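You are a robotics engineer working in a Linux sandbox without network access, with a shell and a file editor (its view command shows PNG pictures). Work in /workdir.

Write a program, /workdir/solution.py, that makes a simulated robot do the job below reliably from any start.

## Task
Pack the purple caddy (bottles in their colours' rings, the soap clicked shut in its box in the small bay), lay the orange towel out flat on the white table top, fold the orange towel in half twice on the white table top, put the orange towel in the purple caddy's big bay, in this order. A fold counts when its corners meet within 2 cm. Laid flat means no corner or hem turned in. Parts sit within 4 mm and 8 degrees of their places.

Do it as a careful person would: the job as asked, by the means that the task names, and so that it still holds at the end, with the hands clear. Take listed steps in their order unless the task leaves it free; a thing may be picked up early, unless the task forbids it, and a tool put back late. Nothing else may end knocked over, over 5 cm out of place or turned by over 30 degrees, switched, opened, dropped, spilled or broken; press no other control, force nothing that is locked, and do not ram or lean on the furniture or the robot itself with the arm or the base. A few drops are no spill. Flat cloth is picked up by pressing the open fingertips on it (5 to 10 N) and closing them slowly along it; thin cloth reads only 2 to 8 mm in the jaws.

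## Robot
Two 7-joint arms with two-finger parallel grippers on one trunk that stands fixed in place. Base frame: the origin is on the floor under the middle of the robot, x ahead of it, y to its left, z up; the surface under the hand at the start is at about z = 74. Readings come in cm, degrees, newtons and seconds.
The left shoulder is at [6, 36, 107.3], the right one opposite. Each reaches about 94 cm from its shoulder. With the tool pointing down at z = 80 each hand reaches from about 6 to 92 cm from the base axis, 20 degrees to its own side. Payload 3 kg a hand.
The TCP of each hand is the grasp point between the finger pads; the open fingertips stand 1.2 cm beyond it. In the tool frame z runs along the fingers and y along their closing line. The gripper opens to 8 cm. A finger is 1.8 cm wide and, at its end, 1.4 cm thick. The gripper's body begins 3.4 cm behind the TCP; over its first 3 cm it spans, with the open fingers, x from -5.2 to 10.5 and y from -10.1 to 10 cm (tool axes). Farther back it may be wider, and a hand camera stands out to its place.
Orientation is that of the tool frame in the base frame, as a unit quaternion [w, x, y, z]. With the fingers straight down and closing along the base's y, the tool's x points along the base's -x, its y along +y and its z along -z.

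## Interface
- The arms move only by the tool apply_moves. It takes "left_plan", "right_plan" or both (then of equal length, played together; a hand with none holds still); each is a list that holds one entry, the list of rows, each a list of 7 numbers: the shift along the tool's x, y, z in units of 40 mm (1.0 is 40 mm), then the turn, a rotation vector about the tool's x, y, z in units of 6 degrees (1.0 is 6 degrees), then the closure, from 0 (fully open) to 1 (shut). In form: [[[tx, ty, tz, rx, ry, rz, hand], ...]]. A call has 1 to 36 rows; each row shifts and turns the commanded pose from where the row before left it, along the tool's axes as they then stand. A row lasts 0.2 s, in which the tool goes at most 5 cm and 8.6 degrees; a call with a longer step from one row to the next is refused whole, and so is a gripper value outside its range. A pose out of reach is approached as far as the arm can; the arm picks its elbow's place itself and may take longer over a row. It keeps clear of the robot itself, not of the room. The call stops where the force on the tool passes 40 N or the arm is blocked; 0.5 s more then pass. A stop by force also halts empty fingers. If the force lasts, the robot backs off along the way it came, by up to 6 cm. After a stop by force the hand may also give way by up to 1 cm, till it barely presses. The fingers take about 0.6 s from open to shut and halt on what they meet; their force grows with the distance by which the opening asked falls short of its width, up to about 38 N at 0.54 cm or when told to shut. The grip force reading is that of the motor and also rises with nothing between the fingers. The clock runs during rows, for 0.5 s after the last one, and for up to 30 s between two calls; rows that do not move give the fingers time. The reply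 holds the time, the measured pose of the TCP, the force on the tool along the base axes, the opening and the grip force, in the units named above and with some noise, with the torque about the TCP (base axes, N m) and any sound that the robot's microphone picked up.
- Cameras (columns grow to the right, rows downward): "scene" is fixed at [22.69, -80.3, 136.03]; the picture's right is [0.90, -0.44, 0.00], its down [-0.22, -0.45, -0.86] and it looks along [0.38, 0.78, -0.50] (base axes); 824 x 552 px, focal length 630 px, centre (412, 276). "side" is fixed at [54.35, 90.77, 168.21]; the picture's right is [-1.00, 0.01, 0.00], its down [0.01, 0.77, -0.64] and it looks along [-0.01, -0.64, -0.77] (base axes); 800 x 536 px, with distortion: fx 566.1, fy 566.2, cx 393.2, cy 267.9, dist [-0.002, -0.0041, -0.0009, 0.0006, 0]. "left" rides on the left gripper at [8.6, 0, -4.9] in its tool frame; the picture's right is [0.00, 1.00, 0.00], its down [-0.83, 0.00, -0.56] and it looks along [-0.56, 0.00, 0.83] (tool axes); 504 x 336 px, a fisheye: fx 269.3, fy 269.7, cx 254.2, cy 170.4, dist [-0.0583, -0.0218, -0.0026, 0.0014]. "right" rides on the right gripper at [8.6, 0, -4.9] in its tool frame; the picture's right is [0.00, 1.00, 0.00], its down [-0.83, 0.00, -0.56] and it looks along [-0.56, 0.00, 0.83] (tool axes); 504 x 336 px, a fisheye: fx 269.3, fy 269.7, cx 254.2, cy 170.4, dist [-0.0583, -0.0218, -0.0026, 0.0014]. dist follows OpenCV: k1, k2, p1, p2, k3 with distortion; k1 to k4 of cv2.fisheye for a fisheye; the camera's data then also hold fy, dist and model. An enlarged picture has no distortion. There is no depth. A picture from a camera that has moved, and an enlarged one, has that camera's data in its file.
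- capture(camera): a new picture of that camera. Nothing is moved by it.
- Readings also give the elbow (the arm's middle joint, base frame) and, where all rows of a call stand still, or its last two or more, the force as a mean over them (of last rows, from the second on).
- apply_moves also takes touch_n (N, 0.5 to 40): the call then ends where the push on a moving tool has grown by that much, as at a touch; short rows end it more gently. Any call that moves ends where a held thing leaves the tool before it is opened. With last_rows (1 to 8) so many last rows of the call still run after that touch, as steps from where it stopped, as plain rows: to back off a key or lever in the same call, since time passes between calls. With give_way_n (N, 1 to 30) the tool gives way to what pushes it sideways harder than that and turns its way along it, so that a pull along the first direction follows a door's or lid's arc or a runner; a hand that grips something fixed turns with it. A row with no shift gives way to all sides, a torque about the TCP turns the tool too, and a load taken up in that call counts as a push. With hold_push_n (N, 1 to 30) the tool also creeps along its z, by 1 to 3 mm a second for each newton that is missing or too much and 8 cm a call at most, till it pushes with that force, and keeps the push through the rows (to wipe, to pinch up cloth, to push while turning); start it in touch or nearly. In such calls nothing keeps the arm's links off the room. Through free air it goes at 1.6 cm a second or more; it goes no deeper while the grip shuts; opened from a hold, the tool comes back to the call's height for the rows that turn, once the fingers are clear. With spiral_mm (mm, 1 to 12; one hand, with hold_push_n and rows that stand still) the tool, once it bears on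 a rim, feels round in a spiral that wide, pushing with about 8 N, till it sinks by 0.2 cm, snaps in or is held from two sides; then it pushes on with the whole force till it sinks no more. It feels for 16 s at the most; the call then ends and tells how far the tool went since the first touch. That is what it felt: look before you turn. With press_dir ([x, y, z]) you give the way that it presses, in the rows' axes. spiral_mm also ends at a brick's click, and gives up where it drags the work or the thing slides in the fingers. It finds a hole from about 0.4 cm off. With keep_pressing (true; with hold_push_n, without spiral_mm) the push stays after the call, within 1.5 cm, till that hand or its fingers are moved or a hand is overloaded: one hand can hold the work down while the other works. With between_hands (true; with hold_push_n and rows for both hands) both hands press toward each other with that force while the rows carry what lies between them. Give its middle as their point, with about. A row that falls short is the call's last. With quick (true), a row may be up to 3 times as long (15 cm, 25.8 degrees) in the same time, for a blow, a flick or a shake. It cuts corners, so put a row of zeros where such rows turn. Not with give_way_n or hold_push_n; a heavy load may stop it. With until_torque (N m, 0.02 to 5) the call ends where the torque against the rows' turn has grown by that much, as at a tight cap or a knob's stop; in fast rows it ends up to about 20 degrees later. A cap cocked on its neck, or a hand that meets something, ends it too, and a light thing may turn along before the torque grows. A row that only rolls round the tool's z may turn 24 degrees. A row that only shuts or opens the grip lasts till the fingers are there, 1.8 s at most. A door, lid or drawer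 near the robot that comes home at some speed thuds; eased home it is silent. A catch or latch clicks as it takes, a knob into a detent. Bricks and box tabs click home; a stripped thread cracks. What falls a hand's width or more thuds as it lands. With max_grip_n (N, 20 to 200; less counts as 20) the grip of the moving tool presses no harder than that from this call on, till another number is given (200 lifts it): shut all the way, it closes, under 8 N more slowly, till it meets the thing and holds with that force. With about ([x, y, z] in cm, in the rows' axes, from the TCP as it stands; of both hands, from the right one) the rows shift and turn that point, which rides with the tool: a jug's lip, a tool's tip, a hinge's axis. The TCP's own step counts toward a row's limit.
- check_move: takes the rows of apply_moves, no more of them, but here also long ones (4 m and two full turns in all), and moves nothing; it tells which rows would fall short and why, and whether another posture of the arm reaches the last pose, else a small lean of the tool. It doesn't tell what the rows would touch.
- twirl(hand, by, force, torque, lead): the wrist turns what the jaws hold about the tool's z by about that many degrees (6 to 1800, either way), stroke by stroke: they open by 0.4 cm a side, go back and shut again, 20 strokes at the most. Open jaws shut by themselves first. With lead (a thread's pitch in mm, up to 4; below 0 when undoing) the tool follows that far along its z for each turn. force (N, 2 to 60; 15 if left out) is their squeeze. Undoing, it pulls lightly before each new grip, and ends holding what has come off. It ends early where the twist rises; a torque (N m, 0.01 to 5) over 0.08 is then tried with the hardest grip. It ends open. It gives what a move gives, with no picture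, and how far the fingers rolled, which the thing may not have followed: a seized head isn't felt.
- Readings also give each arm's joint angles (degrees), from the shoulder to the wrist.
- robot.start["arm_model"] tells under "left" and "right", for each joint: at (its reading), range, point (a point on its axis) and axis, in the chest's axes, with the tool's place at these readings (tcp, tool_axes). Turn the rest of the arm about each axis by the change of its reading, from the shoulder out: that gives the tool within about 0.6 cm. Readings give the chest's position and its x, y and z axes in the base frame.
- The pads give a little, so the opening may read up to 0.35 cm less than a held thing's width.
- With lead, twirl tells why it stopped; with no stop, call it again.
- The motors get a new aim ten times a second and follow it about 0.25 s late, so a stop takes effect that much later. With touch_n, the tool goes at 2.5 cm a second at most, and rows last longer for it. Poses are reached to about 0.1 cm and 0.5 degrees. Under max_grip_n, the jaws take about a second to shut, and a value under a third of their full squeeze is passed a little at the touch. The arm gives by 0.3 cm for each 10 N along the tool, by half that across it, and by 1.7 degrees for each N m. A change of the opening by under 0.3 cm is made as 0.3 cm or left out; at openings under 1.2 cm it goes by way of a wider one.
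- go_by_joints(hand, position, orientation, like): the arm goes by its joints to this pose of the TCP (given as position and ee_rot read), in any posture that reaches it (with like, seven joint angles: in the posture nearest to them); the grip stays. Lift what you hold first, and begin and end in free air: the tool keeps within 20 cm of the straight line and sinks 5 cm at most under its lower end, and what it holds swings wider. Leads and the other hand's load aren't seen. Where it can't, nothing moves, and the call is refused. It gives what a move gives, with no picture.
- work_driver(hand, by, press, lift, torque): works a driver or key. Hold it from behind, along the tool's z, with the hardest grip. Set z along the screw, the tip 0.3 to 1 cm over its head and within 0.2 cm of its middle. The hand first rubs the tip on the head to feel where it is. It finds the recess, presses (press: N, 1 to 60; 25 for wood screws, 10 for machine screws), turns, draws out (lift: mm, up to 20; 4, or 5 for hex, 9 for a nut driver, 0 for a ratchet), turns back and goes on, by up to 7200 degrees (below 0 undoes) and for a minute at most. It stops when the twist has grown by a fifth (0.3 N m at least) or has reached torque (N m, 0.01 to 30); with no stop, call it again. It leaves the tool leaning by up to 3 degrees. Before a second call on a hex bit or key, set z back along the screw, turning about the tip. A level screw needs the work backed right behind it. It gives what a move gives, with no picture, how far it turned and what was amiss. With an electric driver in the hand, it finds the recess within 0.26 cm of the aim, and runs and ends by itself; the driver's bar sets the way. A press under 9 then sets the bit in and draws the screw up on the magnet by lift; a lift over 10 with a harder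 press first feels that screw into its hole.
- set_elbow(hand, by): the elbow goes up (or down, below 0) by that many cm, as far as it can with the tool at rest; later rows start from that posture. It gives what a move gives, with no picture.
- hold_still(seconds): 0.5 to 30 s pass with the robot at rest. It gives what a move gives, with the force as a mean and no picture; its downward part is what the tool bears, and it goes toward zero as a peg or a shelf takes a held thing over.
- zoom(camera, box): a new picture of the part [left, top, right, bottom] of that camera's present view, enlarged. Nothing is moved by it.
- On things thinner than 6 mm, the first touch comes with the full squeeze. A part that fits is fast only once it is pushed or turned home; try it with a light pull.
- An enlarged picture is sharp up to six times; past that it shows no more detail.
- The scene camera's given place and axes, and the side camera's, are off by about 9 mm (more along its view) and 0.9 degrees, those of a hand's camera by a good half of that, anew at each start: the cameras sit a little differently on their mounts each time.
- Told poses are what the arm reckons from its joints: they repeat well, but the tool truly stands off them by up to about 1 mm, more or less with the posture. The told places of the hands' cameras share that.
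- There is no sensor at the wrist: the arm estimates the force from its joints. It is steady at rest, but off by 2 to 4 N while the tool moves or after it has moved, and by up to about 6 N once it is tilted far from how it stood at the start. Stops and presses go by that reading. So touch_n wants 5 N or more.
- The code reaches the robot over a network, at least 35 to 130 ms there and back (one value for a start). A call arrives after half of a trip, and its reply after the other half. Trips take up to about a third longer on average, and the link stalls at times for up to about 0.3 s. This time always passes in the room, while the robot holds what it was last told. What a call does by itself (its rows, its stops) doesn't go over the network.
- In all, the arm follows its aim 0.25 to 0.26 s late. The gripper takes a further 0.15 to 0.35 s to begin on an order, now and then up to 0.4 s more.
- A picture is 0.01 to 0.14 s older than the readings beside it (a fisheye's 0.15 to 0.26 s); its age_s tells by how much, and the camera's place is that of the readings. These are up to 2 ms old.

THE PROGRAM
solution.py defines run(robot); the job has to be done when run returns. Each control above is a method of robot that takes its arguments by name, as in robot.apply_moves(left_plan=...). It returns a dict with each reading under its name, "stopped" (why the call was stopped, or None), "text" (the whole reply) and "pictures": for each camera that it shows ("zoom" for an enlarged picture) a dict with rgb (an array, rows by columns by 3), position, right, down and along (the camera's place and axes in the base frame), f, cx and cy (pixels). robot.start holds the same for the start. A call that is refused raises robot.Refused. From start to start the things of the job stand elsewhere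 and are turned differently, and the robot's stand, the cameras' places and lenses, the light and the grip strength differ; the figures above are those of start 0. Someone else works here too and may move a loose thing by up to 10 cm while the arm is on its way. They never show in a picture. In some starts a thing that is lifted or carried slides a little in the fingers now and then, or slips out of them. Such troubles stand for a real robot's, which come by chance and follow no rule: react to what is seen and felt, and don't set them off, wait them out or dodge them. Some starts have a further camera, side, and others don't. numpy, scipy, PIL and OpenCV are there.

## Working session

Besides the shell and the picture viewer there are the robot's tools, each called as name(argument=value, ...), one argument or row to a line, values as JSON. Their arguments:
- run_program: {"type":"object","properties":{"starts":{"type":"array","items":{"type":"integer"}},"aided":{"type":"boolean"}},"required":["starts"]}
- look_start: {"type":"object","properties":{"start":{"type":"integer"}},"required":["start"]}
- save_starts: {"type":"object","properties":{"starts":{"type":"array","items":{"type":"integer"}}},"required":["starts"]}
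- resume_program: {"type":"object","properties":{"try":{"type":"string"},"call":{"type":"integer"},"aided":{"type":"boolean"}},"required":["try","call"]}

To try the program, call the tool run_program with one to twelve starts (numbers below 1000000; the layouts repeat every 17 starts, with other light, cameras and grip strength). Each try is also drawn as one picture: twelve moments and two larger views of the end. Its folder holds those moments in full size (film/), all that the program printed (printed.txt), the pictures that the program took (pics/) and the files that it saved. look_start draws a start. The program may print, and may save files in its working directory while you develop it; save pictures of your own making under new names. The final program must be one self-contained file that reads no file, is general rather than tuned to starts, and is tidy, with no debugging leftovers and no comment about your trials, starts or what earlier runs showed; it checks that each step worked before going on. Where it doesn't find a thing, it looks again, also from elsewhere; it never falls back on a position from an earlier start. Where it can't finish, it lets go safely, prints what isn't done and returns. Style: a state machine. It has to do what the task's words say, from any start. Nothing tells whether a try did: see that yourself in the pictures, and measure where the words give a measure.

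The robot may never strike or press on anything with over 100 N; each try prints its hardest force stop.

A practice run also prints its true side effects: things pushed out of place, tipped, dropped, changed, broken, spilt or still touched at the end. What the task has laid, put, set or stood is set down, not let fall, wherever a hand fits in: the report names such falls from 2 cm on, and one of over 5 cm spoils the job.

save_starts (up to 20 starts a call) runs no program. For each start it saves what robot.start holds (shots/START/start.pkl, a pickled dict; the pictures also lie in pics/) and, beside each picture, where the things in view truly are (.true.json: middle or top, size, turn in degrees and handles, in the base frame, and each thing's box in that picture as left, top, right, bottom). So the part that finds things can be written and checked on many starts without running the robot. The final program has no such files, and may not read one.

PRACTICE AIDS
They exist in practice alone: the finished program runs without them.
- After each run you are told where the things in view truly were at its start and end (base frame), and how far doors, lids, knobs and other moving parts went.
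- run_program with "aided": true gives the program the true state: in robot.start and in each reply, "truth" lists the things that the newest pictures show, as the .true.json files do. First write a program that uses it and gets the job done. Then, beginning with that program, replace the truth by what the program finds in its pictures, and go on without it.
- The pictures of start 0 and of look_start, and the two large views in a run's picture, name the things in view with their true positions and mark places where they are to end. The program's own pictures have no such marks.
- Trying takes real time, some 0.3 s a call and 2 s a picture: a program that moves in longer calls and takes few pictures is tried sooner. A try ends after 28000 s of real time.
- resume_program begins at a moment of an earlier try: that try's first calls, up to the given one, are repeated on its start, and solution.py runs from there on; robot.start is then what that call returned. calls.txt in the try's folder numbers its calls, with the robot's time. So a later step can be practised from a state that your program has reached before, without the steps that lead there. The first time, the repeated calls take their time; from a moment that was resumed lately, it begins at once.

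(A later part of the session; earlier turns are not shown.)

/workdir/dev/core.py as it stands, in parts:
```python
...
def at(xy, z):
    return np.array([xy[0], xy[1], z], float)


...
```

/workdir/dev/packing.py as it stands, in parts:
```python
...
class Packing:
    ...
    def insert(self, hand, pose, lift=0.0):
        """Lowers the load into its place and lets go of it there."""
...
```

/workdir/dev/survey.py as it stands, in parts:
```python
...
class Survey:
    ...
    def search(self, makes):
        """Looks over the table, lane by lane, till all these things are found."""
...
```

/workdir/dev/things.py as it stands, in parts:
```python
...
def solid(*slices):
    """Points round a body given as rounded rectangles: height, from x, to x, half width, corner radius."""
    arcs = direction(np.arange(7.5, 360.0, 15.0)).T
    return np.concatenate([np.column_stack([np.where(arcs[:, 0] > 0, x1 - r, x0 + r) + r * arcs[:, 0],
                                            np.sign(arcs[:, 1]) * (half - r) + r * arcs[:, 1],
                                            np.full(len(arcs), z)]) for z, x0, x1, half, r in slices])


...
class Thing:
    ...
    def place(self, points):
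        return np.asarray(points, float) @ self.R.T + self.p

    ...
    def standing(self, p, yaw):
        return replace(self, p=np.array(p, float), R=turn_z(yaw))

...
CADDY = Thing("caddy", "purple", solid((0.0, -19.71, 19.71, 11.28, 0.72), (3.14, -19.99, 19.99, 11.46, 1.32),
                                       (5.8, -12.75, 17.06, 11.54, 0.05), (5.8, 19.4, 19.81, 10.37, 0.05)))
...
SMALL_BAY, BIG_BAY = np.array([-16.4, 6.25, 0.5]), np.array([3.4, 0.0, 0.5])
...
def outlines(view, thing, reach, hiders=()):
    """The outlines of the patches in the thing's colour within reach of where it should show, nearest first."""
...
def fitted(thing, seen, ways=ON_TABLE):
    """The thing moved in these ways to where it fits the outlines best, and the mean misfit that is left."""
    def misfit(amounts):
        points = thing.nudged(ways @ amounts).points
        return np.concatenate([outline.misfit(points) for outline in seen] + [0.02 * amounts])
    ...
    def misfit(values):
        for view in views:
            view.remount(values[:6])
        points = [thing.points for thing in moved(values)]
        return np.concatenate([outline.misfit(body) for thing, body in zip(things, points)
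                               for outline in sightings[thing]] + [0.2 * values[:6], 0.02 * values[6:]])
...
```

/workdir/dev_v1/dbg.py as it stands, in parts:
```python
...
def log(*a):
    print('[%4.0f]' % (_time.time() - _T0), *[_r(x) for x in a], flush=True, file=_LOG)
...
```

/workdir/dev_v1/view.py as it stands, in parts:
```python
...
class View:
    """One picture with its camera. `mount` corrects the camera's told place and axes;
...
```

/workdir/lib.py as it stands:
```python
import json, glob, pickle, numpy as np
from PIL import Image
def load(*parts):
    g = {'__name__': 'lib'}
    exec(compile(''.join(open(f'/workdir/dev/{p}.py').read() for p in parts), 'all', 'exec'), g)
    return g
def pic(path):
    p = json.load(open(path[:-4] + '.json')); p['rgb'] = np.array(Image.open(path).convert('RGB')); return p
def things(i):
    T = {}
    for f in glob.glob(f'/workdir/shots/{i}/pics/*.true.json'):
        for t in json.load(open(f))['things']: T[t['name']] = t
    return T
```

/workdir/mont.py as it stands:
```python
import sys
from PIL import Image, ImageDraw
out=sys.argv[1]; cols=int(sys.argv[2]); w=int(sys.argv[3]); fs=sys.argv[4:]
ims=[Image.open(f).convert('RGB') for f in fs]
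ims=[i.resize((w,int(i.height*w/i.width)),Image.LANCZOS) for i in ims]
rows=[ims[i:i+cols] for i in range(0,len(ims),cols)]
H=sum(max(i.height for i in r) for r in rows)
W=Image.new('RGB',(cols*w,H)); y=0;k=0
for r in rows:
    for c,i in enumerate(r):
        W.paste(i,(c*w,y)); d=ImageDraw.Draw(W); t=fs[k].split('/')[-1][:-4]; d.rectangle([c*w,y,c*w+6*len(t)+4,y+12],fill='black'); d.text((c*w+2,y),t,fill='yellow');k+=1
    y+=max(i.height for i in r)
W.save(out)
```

```bash
cd /workdir; for s in 0 1 3 4 5 6 8 10 12 16; do echo "== $s"; grep -h -E "stays high|hooked|pressed|placed (red|green|soap)|ring \[" runs/035_start$s/log.txt | cut -c1-150; done
```

```text
== 0
[  84]    ring [-0.15, 0.1, 0.0] 0.94
[  84]    error caddy by ring [-0.01, 0.04, 0.0] yaw 0.02 true tilt 0 at [58.0, -20.0, 76.9]
[  90]    stays high by 0.03
[  94]    placed red bottle [26] 0.07 [-0.14, -0.47, 0.0] 3.05
[ 117]    ring [-0.05, 0.05, 0.0] 0.7
[ 117]    error caddy by ring [-0.06, 0.09, 0.0] yaw 0.02 true tilt 0 at [58.0, -20.0, 76.9]
[ 124]    stays high by 0.04
[ 128]    placed green bottle [26] 0.09 [-0.29, -0.37, 0.0] -5.77
[ 161]    stays high by 0.37
[ 165]    placed soap [48] 0.12 [-0.02, 0.03, 0.0] -0.16
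[ 208] hooked, high 0.05 217.9 l [47.69, 45.66, 79.45] F[0.3, -2.0, 0.9] w5.62 J[-31, 17, 14, 149, -17, 15, -80]  stopped in row 3 (left hand): the fo
[ 212] pressed 225.1 l [47.68, 45.71, 80.93] F[-0.9, -1.1, 5.3] w1.0 J[-33, 14, 17, 150, -14, 17, -82] heard: snap stopped in row 13 (left hand): the 
[ 233]    stays high by -0.02
[ 238]    placed soap box [48] 0.07 [0.03, -0.03, 0.0] 0.53
== 1
[ 106]    ring [-0.2, -0.05, 0.0] 0.96
[ 106]    error caddy by ring [-0.04, -0.02, 0.0] yaw 0.05 true tilt 0 at [58.0, -40.0, 76.9]
[ 111]    stays high by 0.1
[ 114]    placed red bottle [26] 0.12 [0.53, 0.38, 0.0] 13.98
[ 146]    ring [-0.0, 0.1, 0.0] 0.99
[ 146]    error caddy by ring [-0.04, 0.08, 0.0] yaw 0.05 true tilt 0 at [58.0, -40.0, 76.9]
[ 150]    stays high by -0.04
[ 154]    placed green bottle [26] 0.12 [0.24, 0.23, 0.0] -2.38
[ 178]    stays high by 0.38
[ 184]    placed soap [48] 0.1 [-0.05, 0.03, 0.0] -0.56
[ 210] hooked, high -0.04 227.2 l [64.63, 25.05, 79.36] F[-0.7, -0.7, 0.7] w5.63 J[-39, 51, 51, 112, -56, 46, -12]  stopped in row 4 (left hand): the 
[ 214] pressed 234.4 l [64.76, 24.97, 80.92] F[-0.1, -0.6, 3.6] w1.01 J[-39, 49, 52, 112, -54, 47, -13] heard: snap stopped in row 14 (left hand): the
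[ 235]    stays high by 0.03
[ 239]    placed soap box [48] 0.1 [0.09, -0.19, 0.0] 0.21
== 3
[  95]    ring [-0.25, -0.05, 0.0] 0.97
[  95]    error caddy by ring [-0.01, -0.04, 0.0] yaw -0.02 true tilt 0 at [73.0, -45.0, 76.9]
[ 101]    stays high by 0.09
[ 105]    placed red bottle [25] 0.1 [0.46, 0.3, 0.0] -0.38
[ 131]    ring [0.1, 0.05, 0.0] 0.26
[ 135]    ring [-4.0, -4.0, 0.0] 0.0
[ 209]    ring [-0.2, 0.1, 0.0] 0.98
[ 209]    error caddy by ring [0.03, 0.16, 0.0] yaw 0.21 true tilt 0 at [73.0, -45.0, 76.9]
[ 214]    stays high by -0.11
[ 218]    placed green bottle [26] 0.09 [0.21, 0.16, 0.0] 0.42
[ 243]    stays high by 0.39
[ 247]    placed soap [48] 0.1 [-0.1, -0.11, 0.0] -0.31
[ 296] hooked, high 0.00 332.4 l [72.08, 22.99, 79.4] F[0.0, -0.4, -0.1] w5.62 J[30, 46, -21, 96, 23, 42, -38]  stopped in row 3 (left hand): the forc
[ 301] pressed 340.0 l [72.22, 22.92, 80.88] F[-4.9, 0.0, 27.0] w1.0 J[29, 45, -20, 96, 21, 43, -37] heard: snap None
[ 354] pressed 413.4 l [72.25, 23.01, 80.89] F[-7.8, 0.7, 26.0] w1.0 J[34, 46, -26, 96, 27, 44, -5]  None
[ 405] pressed 486.9 l [72.25, 22.94, 80.94] F[-0.5, -1.5, 1.5] w0.93 J[36, 47, -28, 96, 29, 45, -6]  stopped in row 14 (left hand): the force on the 
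[ 409] pressed 492.3 l [72.14, 22.83, 80.9] F[-7.6, 1.2, 27.7] w0.93 J[36, 47, -28, 96, 29, 45, -6]  None
== 4
[ 101]    ring [-0.25, 0.1, 0.0] 0.97
[ 101]    error caddy by ring [-0.16, 0.06, 0.0] yaw 0.22 true tilt 0 at [58.0, -40.0, 76.9]
[ 107]    stays high by 0.03
[ 112]    placed red bottle [26] 0.11 [0.43, 0.26, 0.0] -1.94
[ 144]    ring [0.15, -0.05, 0.0] 0.71
[ 144]    error caddy by ring [-0.01, 0.01, 0.0] yaw 0.22 true tilt 0 at [58.0, -40.0, 76.9]
[ 151]    stays high by -0.01
[ 155]    placed green bottle [25] 0.09 [0.19, -0.49, 0.0] -2.9
[ 234]    stays high by 0.37
[ 237]    placed soap [48] 0.08 [0.09, 0.17, 0.0] -0.84
[ 261] hooked, high 1.04 306.0 l [53.52, 30.74, 80.44] F[0.6, -0.6, -1.5] w5.64 J[57, 28, -43, 140, 42, 21, -24]  stopped in row 27 (left hand): the f
== 5
[  97]    ring [-0.05, -0.05, 0.0] 0.9
[  97]    error caddy by ring [0.1, -0.17, 0.0] yaw -0.22 true tilt 0 at [58.0, -40.0, 76.9]
[ 103]    stays high by 0.05
[ 108]    placed red bottle [25] 0.09 [0.5, 0.4, 0.0] -0.54
[ 212]    ring [-0.15, 0.05, 0.0] 0.97
[ 212]    error caddy by ring [0.12, 0.03, 0.0] yaw -0.39 true tilt 0 at [59.1, -48.5, 76.9]
[ 217]    stays high by 0.03
[ 221]    placed green bottle [25] 0.09 [0.15, 0.33, 0.0] 4.16
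[ 245]    stays high by 0.34
[ 249]    placed soap [48] 0.08 [-0.23, -0.03, 0.0] 0.3
[ 276] hooked, high 0.01 306.1 l [68.35, 22.78, 79.41] F[1.2, 1.7, 2.0] w5.63 J[-19, 45, 32, 105, -36, 41, -56]  stopped in row 3 (left hand): the for
[ 281] pressed 314.5 l [68.49, 22.73, 81.05] F[0.1, 0.4, 3.2] w0.99 J[-19, 43, 33, 105, -34, 42, -57] heard: snap stopped in row 13 (left hand): the f
[ 326]    stays high by 0.01
[ 331]    placed soap box [48] 0.11 [0.11, -0.08, 0.0] -0.45
== 6
[ 108]    ring [-0.05, -0.05, 0.0] 0.97
[ 108]    error caddy by ring [0.16, -0.09, 0.0] yaw -0.01 true tilt 0 at [68.0, -30.0, 76.9]
[ 114]    stays high by 0.14
[ 118]    placed red bottle [26] 0.09 [0.29, 0.38, 0.0] 1.45
[ 154]    ring [-0.1, 0.1, 0.0] 0.21
[ 157]    ring [-4.0, -4.0, 0.0] 0.0
[ 214]    ring [-0.05, -0.15, 0.0] 0.99
[ 214]    error caddy by ring [0.17, -0.03, 0.0] yaw 0.04 true tilt 0 at [68.0, -30.0, 76.9]
[ 218]    stays high by -0.01
[ 222]    placed green bottle [26] 0.14 [0.25, 0.31, 0.0] 0.59
[ 247]    stays high by 0.52
[ 250]    placed soap [48] 0.19 [-0.06, -0.11, 0.0] 0.81
[ 275] hooked, high 0.01 314.8 l [68.94, 23.27, 79.41] F[-0.2, 1.1, 0.1] w5.67 J[-5, 41, 17, 105, -19, 37, -52]  stopped in row 4 (left hand): the for
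[ 280] pressed 322.4 l [69.06, 23.26, 80.93] F[-1.2, 0.6, 3.2] w1.01 J[-5, 39, 18, 105, -18, 39, -53] heard: snap stopped in row 14 (left hand): the f
[ 308]    stays high by 0.06
[ 313]    placed soap box [48] 0.07 [-0.02, -0.04, 0.0] 1.16
== 8
[ 112]    ring [-0.1, -0.0, 0.0] 0.97
[ 112]    error caddy by ring [0.06, -0.0, 0.0] yaw 0.17 true tilt 0 at [63.0, -35.0, 76.9]
[ 117]    stays high by 0.03
[ 120]    placed red bottle [25] 0.1 [0.4, 0.24, 0.0] -0.37
[ 150]    ring [-0.0, 0.1, 0.0] 0.98
[ 150]    error caddy by ring [0.06, 0.1, 0.0] yaw 0.17 true tilt 0 at [63.0, -35.0, 76.9]
[ 156]    stays high by -0.04
[ 160]    placed green bottle [25] 0.13 [0.27, 0.19, 0.0] 3.51
[ 228]    stays high by 0.37
[ 232]    placed soap [48] 0.11 [0.02, 0.16, 0.0] 0.05
[ 254] hooked, high 0.08 302.6 l [48.26, 32.89, 79.48] F[-1.0, 0.6, 0.8] w5.62 J[2, 16, 2, 151, -2, 13, 7]  stopped in row 2 (left hand): the force on
[ 259] pressed 310.0 l [48.4, 32.91, 80.93] F[-2.3, 1.5, 4.8] w1.0 J[2, 13, 2, 151, -2, 16, 7] heard: snap stopped in row 13 (left hand): the force on
[ 280]    stays high by 0.03
[ 283]    placed soap box [48] 0.1 [-0.05, -0.08, 0.0] 0.19
== 10
[ 105]    ring [-0.2, -0.1, 0.0] 0.99
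[ 105]    error caddy by ring [-0.14, -0.04, 0.0] yaw -0.1 true tilt 0 at [48.0, -50.0, 76.9]
[ 110]    stays high by 0.03
[ 114]    placed red bottle [26] 0.12 [0.47, -0.03, 0.0] -3.41
[ 147]    ring [0.1, 0.1, 0.0] 0.98
[ 147]    error caddy by ring [-0.04, 0.06, 0.0] yaw -0.1 true tilt 0 at [48.0, -50.0, 76.9]
[ 152]    stays high by -0.03
[ 157]    placed green bottle [27] 0.08 [0.04, 0.15, 0.0] -10.97
[ 175]    stays high by 0.34
[ 179]    placed soap [48] 0.18 [-0.15, 0.28, 0.0] 0.97
[ 215] hooked, high 0.28 234.9 l [35.54, 17.6, 79.68] F[-0.1, 0.6, 2.5] w5.62 J[37, 8, -4, 164, 4, 8, -62]  stopped in row 2 (left hand): the force on
== 12
[  99]    ring [-0.25, 0.05, 0.0] 0.97
[  99]    error caddy by ring [-0.05, -0.12, 0.0] yaw -0.06 true tilt 0 at [63.0, -35.0, 76.9]
[ 104]    stays high by 0.03
[ 108]    placed red bottle [25] 0.1 [0.48, 0.26, 0.0] -0.4
[ 139]    ring [0.15, -0.05, 0.0] 0.21
[ 142]    ring [-4.0, -4.0, 0.0] 0.0
[ 196]    ring [-0.25, -0.0, 0.0] 0.98
[ 196]    error caddy by ring [-0.03, -0.02, 0.0] yaw 0.1 true tilt 0 at [63.0, -35.0, 76.9]
[ 202]    stays high by -0.07
[ 206]    placed green bottle [26] 0.11 [0.31, 0.29, 0.0] -3.09
[ 228]    stays high by 0.33
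[ 232]    placed soap [48] 0.17 [0.44, 0.02, 0.0] -0.11
[ 256] hooked, high 0.00 294.8 l [55.97, 33.95, 79.4] F[-2.0, -0.3, 0.0] w5.63 J[-42, 31, 40, 134, -44, 28, 23]  stopped in row 3 (left hand): the for
[ 260] pressed 302.4 l [56.06, 33.94, 80.88] F[-0.9, 0.1, 4.4] w0.99 J[-44, 29, 42, 134, -41, 30, 21] heard: snap stopped in row 13 (left hand): the f
[ 283]    stays high by 0.02
[ 287]    placed soap box [48] 0.14 [0.02, 0.23, 0.0] -0.1
== 16
[ 117]    ring [-0.2, -0.05, 0.0] 0.95
[ 117]    error caddy by ring [-0.04, -0.03, 0.0] yaw -0.06 true tilt 0 at [53.0, -35.0, 76.9]
[ 123]    stays high by 0.07
[ 127]    placed red bottle [26] 0.1 [0.39, 0.14, 0.0] -0.29
[ 160]    ring [0.05, 0.05, 0.0] 0.97
[ 160]    error caddy by ring [0.01, 0.02, 0.0] yaw -0.06 true tilt 0 at [53.0, -35.0, 76.9]
[ 165]    stays high by -0.03
[ 168]    placed green bottle [26] 0.09 [0.13, 0.22, 0.0] 11.22
[ 192]    stays high by 0.37
[ 196]    placed soap [48] 0.13 [0.02, 0.1, 0.0] 0.2
[ 221] hooked, high 0.00 242.8 l [53.35, 23.2, 79.4] F[0.8, -0.2, 0.3] w5.63 J[54, 28, -34, 136, 38, 25, -7]  stopped in row 3 (left hand): the force 
[ 225] pressed 250.0 l [53.46, 23.19, 80.91] F[-0.5, -0.2, 3.9] w1.01 J[56, 26, -36, 136, 35, 27, -4] heard: snap stopped in row 14 (left hand): the f
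[ 255]    stays high by 0.02
[ 259]    placed soap box [34] 0.12 [0.07, 0.16, 0.0] 1.11
```

```bash
cd /workdir; sed -n 28,62p runs/035_start5/log.txt | cut -c1-330
```

```text
[ 108]    placed red bottle [25] 0.09 [0.5, 0.4, 0.0] -0.54
[ 108]    error red bottle placed [0.51, 0.37, 0.0] yaw 0.0 true tilt 0 at [41.7, -48.1, 80.0]
[ 108]    error red bottle goal [0.0, -0.03, 0.0] yaw 0.0 true tilt 0 at [41.7, -48.1, 80.0]
[ 108] take green bottle right score 4.78 [41.64, 6.28, 82.15] 95.27 [0.92, -9.96] -> [41.71, -41.98, 82.65] 45.0 [-7.07, -7.07]
[ 113]    follow green bottle whole 1.0 misfit 0.03 moved [0.22, -0.04, 0.0]
[ 113]    error green bottle before the grip [0.16, -0.05, 0.0] yaw 0.0 true tilt 0 at [41.7, 6.3, 79.5]
[ 118] gripped 140.2 r [41.86, 6.2, 82.07] F[0.0, 0.3, 0.7] w3.9 J[20, 32, 31, 119, -33, 46, -21]  None
[ 118]    carry 26 heights [1.54, 1.54, 1.54, 1.54, 1.54, 1.54, 4.68, 4.68, 4.68]
[ 124] SETBACK the jaws read 2.3 cm, not 3.9, round the green bottle 146.2 r [44.97, -38.58, 86.8] F[2.5, -0.2, -1.2] w2.31 J[-15, 0, 12, 153, -13, 35, -36]  None
[ 125]     truth {'soap box': ([69.3, 21.7, 75.8], 0), 'soap bar': ([61.0, 14.1, 75.7], 0), 'shampoo b': ([44.9, -38.6, 81.9], 0), 'rinse bot': ([45.7, -60.8, 80.0], 0), 'soap box ': ([51.7, 22.7, 75.3], 0), 'bath cadd': ([59.1, -48.5, 76.9], 0)}
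[ 125]    carry 14 heights [3.0, 3.0, 3.0, 3.0, -0.14]
[ 138] lowered 154.2 r [45.61, -17.73, 84.4] F[0.3, -0.1, 0.5] w2.31 J[-2, 12, 27, 143, -15, 37, -8]  stopped in row 10 (right hand): the force on the tool changed by as much as was asked; the
[ 165]    refit caddy 3 0.08 [1.27, -8.35, 0.0]
[ 165]    refit soap 4 0.02 [0.01, 0.01, 0.0]
[ 165]    refit soap box 4 0.04 [0.03, 0.04, 0.0]
[ 165]    refit lid 4 0.03 [0.02, 0.04, 0.0]
[ 165]    refit green bottle 4 0.24 [-0.19, -0.33, 0.0]
[ 191]    free fit green bottle [45.49, -17.85, 78.77] [-0.0, 0.01, 1.0] 0.02
[ 196]    error caddy review [0.27, -0.02, 0.0] yaw -0.39 true tilt 0 at [59.1, -48.5, 76.9]
[ 196]    error soap review [0.02, -0.02, 0.0] yaw -0.06 true tilt 0 at [61.0, 14.1, 75.7]
[ 196]    error soap box review [0.09, 0.04, 0.0] yaw 0.54 true tilt 0 at [69.3, 21.7, 75.8]
[ 196]    error lid review [0.0, 0.04, 0.0] yaw 0.5 true tilt 0 at [51.7, 22.7, 75.3]
[ 196]    error green bottle review [0.09, -0.05, 0.0] yaw 0.0 true tilt 0 at [45.4, -17.8, 79.5]
[ 197] take green bottle right score 4.71 [45.49, -17.85, 82.15] 76.03 [-2.41, -9.7] -> [44.21, -54.99, 82.65] 60.0 [-5.0, -8.66]
[ 201]    follow green bottle whole 1.0 misfit 0.02 moved [0.02, 0.06, 0.0]
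[ 201]    error green bottle before the grip [0.11, 0.01, 0.0] yaw 0.0 true tilt 0 at [45.4, -17.8, 79.5]
[ 206] gripped 222.6 r [45.53, -17.78, 82.18] F[1.3, 0.2, -0.1] w3.93 J[3, 14, 21, 144, -25, 31, -29]  None
[ 206]    carry 20 heights [1.5, 1.5, 1.5, 1.5, 4.64, 4.64, 4.64]
[ 212]    ring [-0.15, 0.05, 0.0] 0.97
[ 212]    error caddy by ring [0.12, 0.03, 0.0] yaw -0.39 true tilt 0 at [59.1, -48.5, 76.9]
[ 212]    carry 5 heights [0.0, 0.0]
[ 217] lowered 235.6 r [44.12, -54.93, 82.68] F[0.4, 0.0, 0.3] w3.93 J[-22, 10, -4, 150, -24, 23, -64]  stopped in row 16 (right hand): the force on the tool changed by as much as was asked; the
[ 217]    stays high by 0.03
[ 221]    placed green bottle [25] 0.09 [0.15, 0.33, 0.0] 4.16
[ 221]    error green bottle placed [0.21, 0.28, 0.0] yaw 0.0 true tilt 0 at [44.0, -54.9, 80.0]
```

```bash
cd /workdir; sed -n 103,125p runs/035_start4/log.txt | cut -c1-200; ls runs/035_start4/pics/*left.png | tr '\n' ' ' | sed 's/runs.035_start4.pics.//g'; grep -n "" runs/035_start4/calls.txt | sed -n 165,182p | cut -c1-160
```

```text
[ 351]    refit caddy 4 0.11 [0.13, -0.11, 0.0]
[ 352]   caddy [58.13, -39.83, 74.0] 0.13 rings 0.26
[ 352]   caddy [58.13, -39.83, 74.0] 0.13 rings 0.73
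[ 352]   caddy [58.13, -39.83, 74.0] -179.87 rings 0.0
[ 352]   caddy [58.13, -39.83, 74.0] -179.87 rings 0.0
[ 353]    refit caddy 4 0.11 [0.05, -0.1, 0.0]
[ 353]    refit soap box 4 0.16 [0.41, 0.45, 0.0]
[ 353]    refit lid 4 0.06 [0.01, -0.0, 0.0]
[ 366]    free fit soap box [53.2, 30.85, 75.77] [-0.01, 0.09, 1.0] 0.07
[ 367]    error soap box review [-0.0, -0.05, 0.0] yaw -0.47 true tilt 0 at [53.2, 30.9, 75.8]
[ 367]    error lid review [-0.18, -0.19, 0.62] yaw -1.04 true tilt 0 at [65.7, 27.6, 75.3]
[ 367] take lid left score 4.94 [65.46, 27.35, 76.82] -0.91 [3.87, 3.92] -> [48.47, 12.37, 76.2] -1.04 [0.0, 0.0]
[ 371]    follow lid whole 1.0 misfit 0.18 moved [-0.01, 0.14, 0.0]
[ 371]    follow lid whole 1.0 misfit 0.18 moved [-0.0, 0.14, 0.0]
[ 371] SETBACK the lid is not where it was 474.3 l [65.44, 27.36, 85.87] F[-0.5, -0.5, 0.0] w7.99 J[9, 25, 0, 119, -8, 33, 15]  None
[ 372]     truth {'soap box': ([53.2, 30.9, 75.8], 0), 'soap bar': ([53.7, 31.2, 76.9], 0), 'shampoo b': ([41.7, -41.9, 80.0], 0), 'rinse bot': ([41.4, -48.1, 80.0], 0), 'soap box ': ([65.7, 27.6, 75.
[ 390]    refit caddy 4 0.11 [0.04, -0.07, 0.0]
[ 391]   caddy [58.07, -39.82, 74.0] 0.07 rings 0.27
[ 391]   caddy [58.07, -39.82, 74.0] 0.07 rings 0.74
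[ 391]   caddy [58.07, -39.82, 74.0] -179.93 rings 0.0
[ 391]   caddy [58.07, -39.82, 74.0] -179.93 rings 0.0
[ 392]    refit caddy 4 0.11 [0.08, -0.08, 0.0]
[ 392]    refit soap box 4 0.16 [-0.02, 0.05, 0.0]
000_left.png 003_left.png 007_left.png 037_left.png 041_left.png 045_left.png 107_left.png 119_left.png 122_left.png 139_left.png 145_left.png 148_left.png 152_left.png 160_left.png 167_left.png 171_left.png 179_left.png 195_left.png 199_left.png 218_left.png 221_left.png 224_left.png 254_left.png 257_left.png 260_left.png 263_left.png 267_left.png 271_left.png 277_left.png 280_left.png 296_left.png 299_left.png 303_left.png 307_left.png 313_left.png 316_left.png 332_left.png 335_left.png 338_left.png 342_left.png 348_left.png 351_left.png 367_left.png 370_left.png 373_left.png 377_left.png 165:165 319.6 s apply_moves
166:166 320.7 s hold_still
167:167 320.9 s capture
168:168 323.9 s apply_moves
169:169 325.2 s hold_still
170:170 325.3 s capture
171:171 328.4 s apply_moves
172:172 330.8 s go_by_joints
173:173 334.4 s apply_moves
174:174 336.2 s apply_moves
175:175 338.1 s apply_moves
176:176 341.1 s apply_moves
177:177 342.2 s hold_still
178:178 342.3 s capture
179:179 345.6 s apply_moves
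180:180 346.7 s hold_still
181:181 346.8 s capture
182:182 353.8 s apply_moves
```

```bash
cd /workdir; cat > /tmp/t5.py <<'E'
import sys,re; sys.path.insert(0,'/workdir')
from lib import *
g=load('core','view','things','plan','world','dbg'); globals().update(g)
np.set_printoptions(precision=2,suppress=True,linewidth=200)
C={0:(58,-20),1:(58,-40),2:(53,-35),3:(73,-45),4:(58,-40),5:(58,-40),6:(68,-30),8:(63,-35),10:(48,-50),12:(63,-35),15:(48,-40),16:(53,-35)}
data=[]
for s,c in C.items():
    L=open(f'runs/035_start{s}/log.txt').read()
    m=np.array(eval(re.search(r'mount right (\[.*?\])',L).group(1)))
    fs=sorted(glob.glob(f'runs/035_start{s}/pics/*_right.png'))[1:6]
    cad=CADDY.standing(at(c,74),0)
    seen=[o for f in fs for o in outlines(View(pic(f),m,8.0),cad,3.0)[:1]]
    data.append((cad,seen)); print(s,[round(o.whole,2) for o in seen], fitted(cad,seen)[0].p-cad.p)
def model(v):
    return solid((0.0,v[0],v[1],v[2],0.72),(v[3],v[4],v[5],v[6],v[7]),(5.8,v[8],v[9],v[10],0.05),(5.8,19.4,v[11],v[12],0.05))
v0=np.array([-19.71,19.71,11.28,3.14,-19.99,19.99,11.46,1.32,-12.75,17.06,11.54,19.81,10.37])
f=lambda v: np.concatenate([o.misfit(cad.place(model(v))) for cad,seen in data for o in seen]+[0.3*(v-v0)])
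r=least_squares(f,v0,loss='soft_l1',f_scale=0.1); print(r.x, abs(f(v0)).mean(), abs(r.fun).mean())
for cad,seen in data:
    c2=replace(cad,body=model(r.x)); print(fitted(c2,seen)[0].p-cad.p, fitted(c2,seen[2:])[0].place(SMALL_BAY)-cad.place(SMALL_BAY), [ (fitted(c2,[o])[0].place(SMALL_BAY)-cad.place(SMALL_BAY))[:2] for o in seen[2:]])
E
python3 /tmp/t5.py; python3 mont.py /tmp/m.png 3 504 $(ls runs/035_start8/pics/*_right.png | sed -n 4,9p)
```

```text
0 [np.float64(1.0), np.float64(0.6), np.float64(0.5), np.float64(0.71), np.float64(0.5)] [ 0.14 -0.06  0.  ]
1 [np.float64(1.0), np.float64(0.67), np.float64(0.48), np.float64(0.71), np.float64(0.5)] [0.16 0.04 0.  ]
2 [np.float64(1.0), np.float64(0.5), np.float64(0.46), np.float64(0.71), np.float64(0.46)] [0.32 0.01 0.  ]
3 [np.float64(0.54), np.float64(0.96), np.float64(0.48), np.float64(0.73), np.float64(0.52)] [0.23 0.01 0.  ]
4 [np.float64(1.0), np.float64(0.58), np.float64(0.48), np.float64(0.71), np.float64(0.52)] [ 0.08 -0.03  0.  ]
5 [np.float64(0.96), np.float64(0.58), np.float64(0.48), np.float64(0.56), np.float64(0.52)] [ 0.17 -0.11  0.  ]
6 [np.float64(0.54), np.float64(0.88), np.float64(0.5), np.float64(0.46), np.float64(0.5)] [ 0.21 -0.04  0.  ]
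8 [np.float64(0.54), np.float64(0.52), np.float64(0.23), np.float64(0.46), np.float64(0.52)] [ 0.17 -0.01  0.  ]
10 [np.float64(0.85), np.float64(0.5), np.float64(0.5), np.float64(0.71), np.float64(0.46)] [0.06 0.08 0.  ]
12 [np.float64(0.56), np.float64(0.52), np.float64(0.48), np.float64(0.44), np.float64(0.52)] [ 0.2  -0.17  0.  ]
15 [np.float64(1.0), np.float64(0.5), np.float64(0.48), np.float64(0.73), np.float64(0.46)] [ 0.17 -0.06  0.  ]
16 [np.float64(1.0), np.float64(0.5), np.float64(0.48), np.float64(0.73), np.float64(0.48)] [0.15 0.01 0.  ]
[-19.6   19.71  11.14   3.04 -19.88  19.99  11.43   1.2  -12.42  18.26  11.49  19.93  10.44] 0.07462216107129077 0.043340799324474474
[-0.02 -0.08  0.  ] [-0.04 -0.08  0.  ] [array([ 0.05, -0.13]), array([-0.06, -0.05]), array([-0.04, -0.09])]
[-0.01  0.03  0.  ] [-0.01  0.01  0.  ] [array([ 0.07, -0.03]), array([-0.04,  0.03]), array([-0.02,  0.01])]
[0.14 0.01 0.  ] [0.14 0.02 0.  ] [array([0.24, 0.02]), array([ 0.12, -0.04]), array([0.15, 0.06])]
[0.06 0.03 0.  ] [ 0.06 -0.    0.  ] [array([ 0.17, -0.04]), array([-0.01,  0.01]), array([ 0.09, -0.02])]
[-0.08 -0.03  0.  ] [-0.11 -0.11  0.  ] [array([-0.02, -0.11]), array([-0.09, -0.02]), array([-0.14, -0.14])]
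[ 0.   -0.13  0.  ] [ 0.04 -0.05  0.  ] [array([ 0.1 , -0.14]), array([-0.  , -0.07]), array([ 0.03, -0.03])]
[ 0.05 -0.03  0.  ] [ 0.07 -0.05  0.  ] [array([ 0.13, -0.14]), array([0.02, 0.06]), array([ 0.08, -0.05])]
[-0.   -0.03  0.  ] [-0.01 -0.08  0.  ] [array([-0.12, -0.13]), array([-0.01, -0.05]), array([-0.02, -0.09])]
[-0.11  0.06  0.  ] [-0.1   0.09  0.  ] [array([-0.04,  0.04]), array([-0.09,  0.07]), array([-0.21,  0.14])]
[ 0.04 -0.16  0.  ] [ 0.04 -0.17  0.  ] [array([ 0.11, -0.19]), array([ 0.03, -0.13]), array([ 0.03, -0.19])]
[-0.01 -0.08  0.  ] [-0.03 -0.08  0.  ] [array([ 0.02, -0.07]), array([-0.02, -0.08]), array([-0.04, -0.08])]
[-0.02  0.02  0.  ] [-0.03  0.02  0.  ] [array([0.03, 0.  ]), array([-0.06, -0.  ]), array([-0.09,  0.01])]
```

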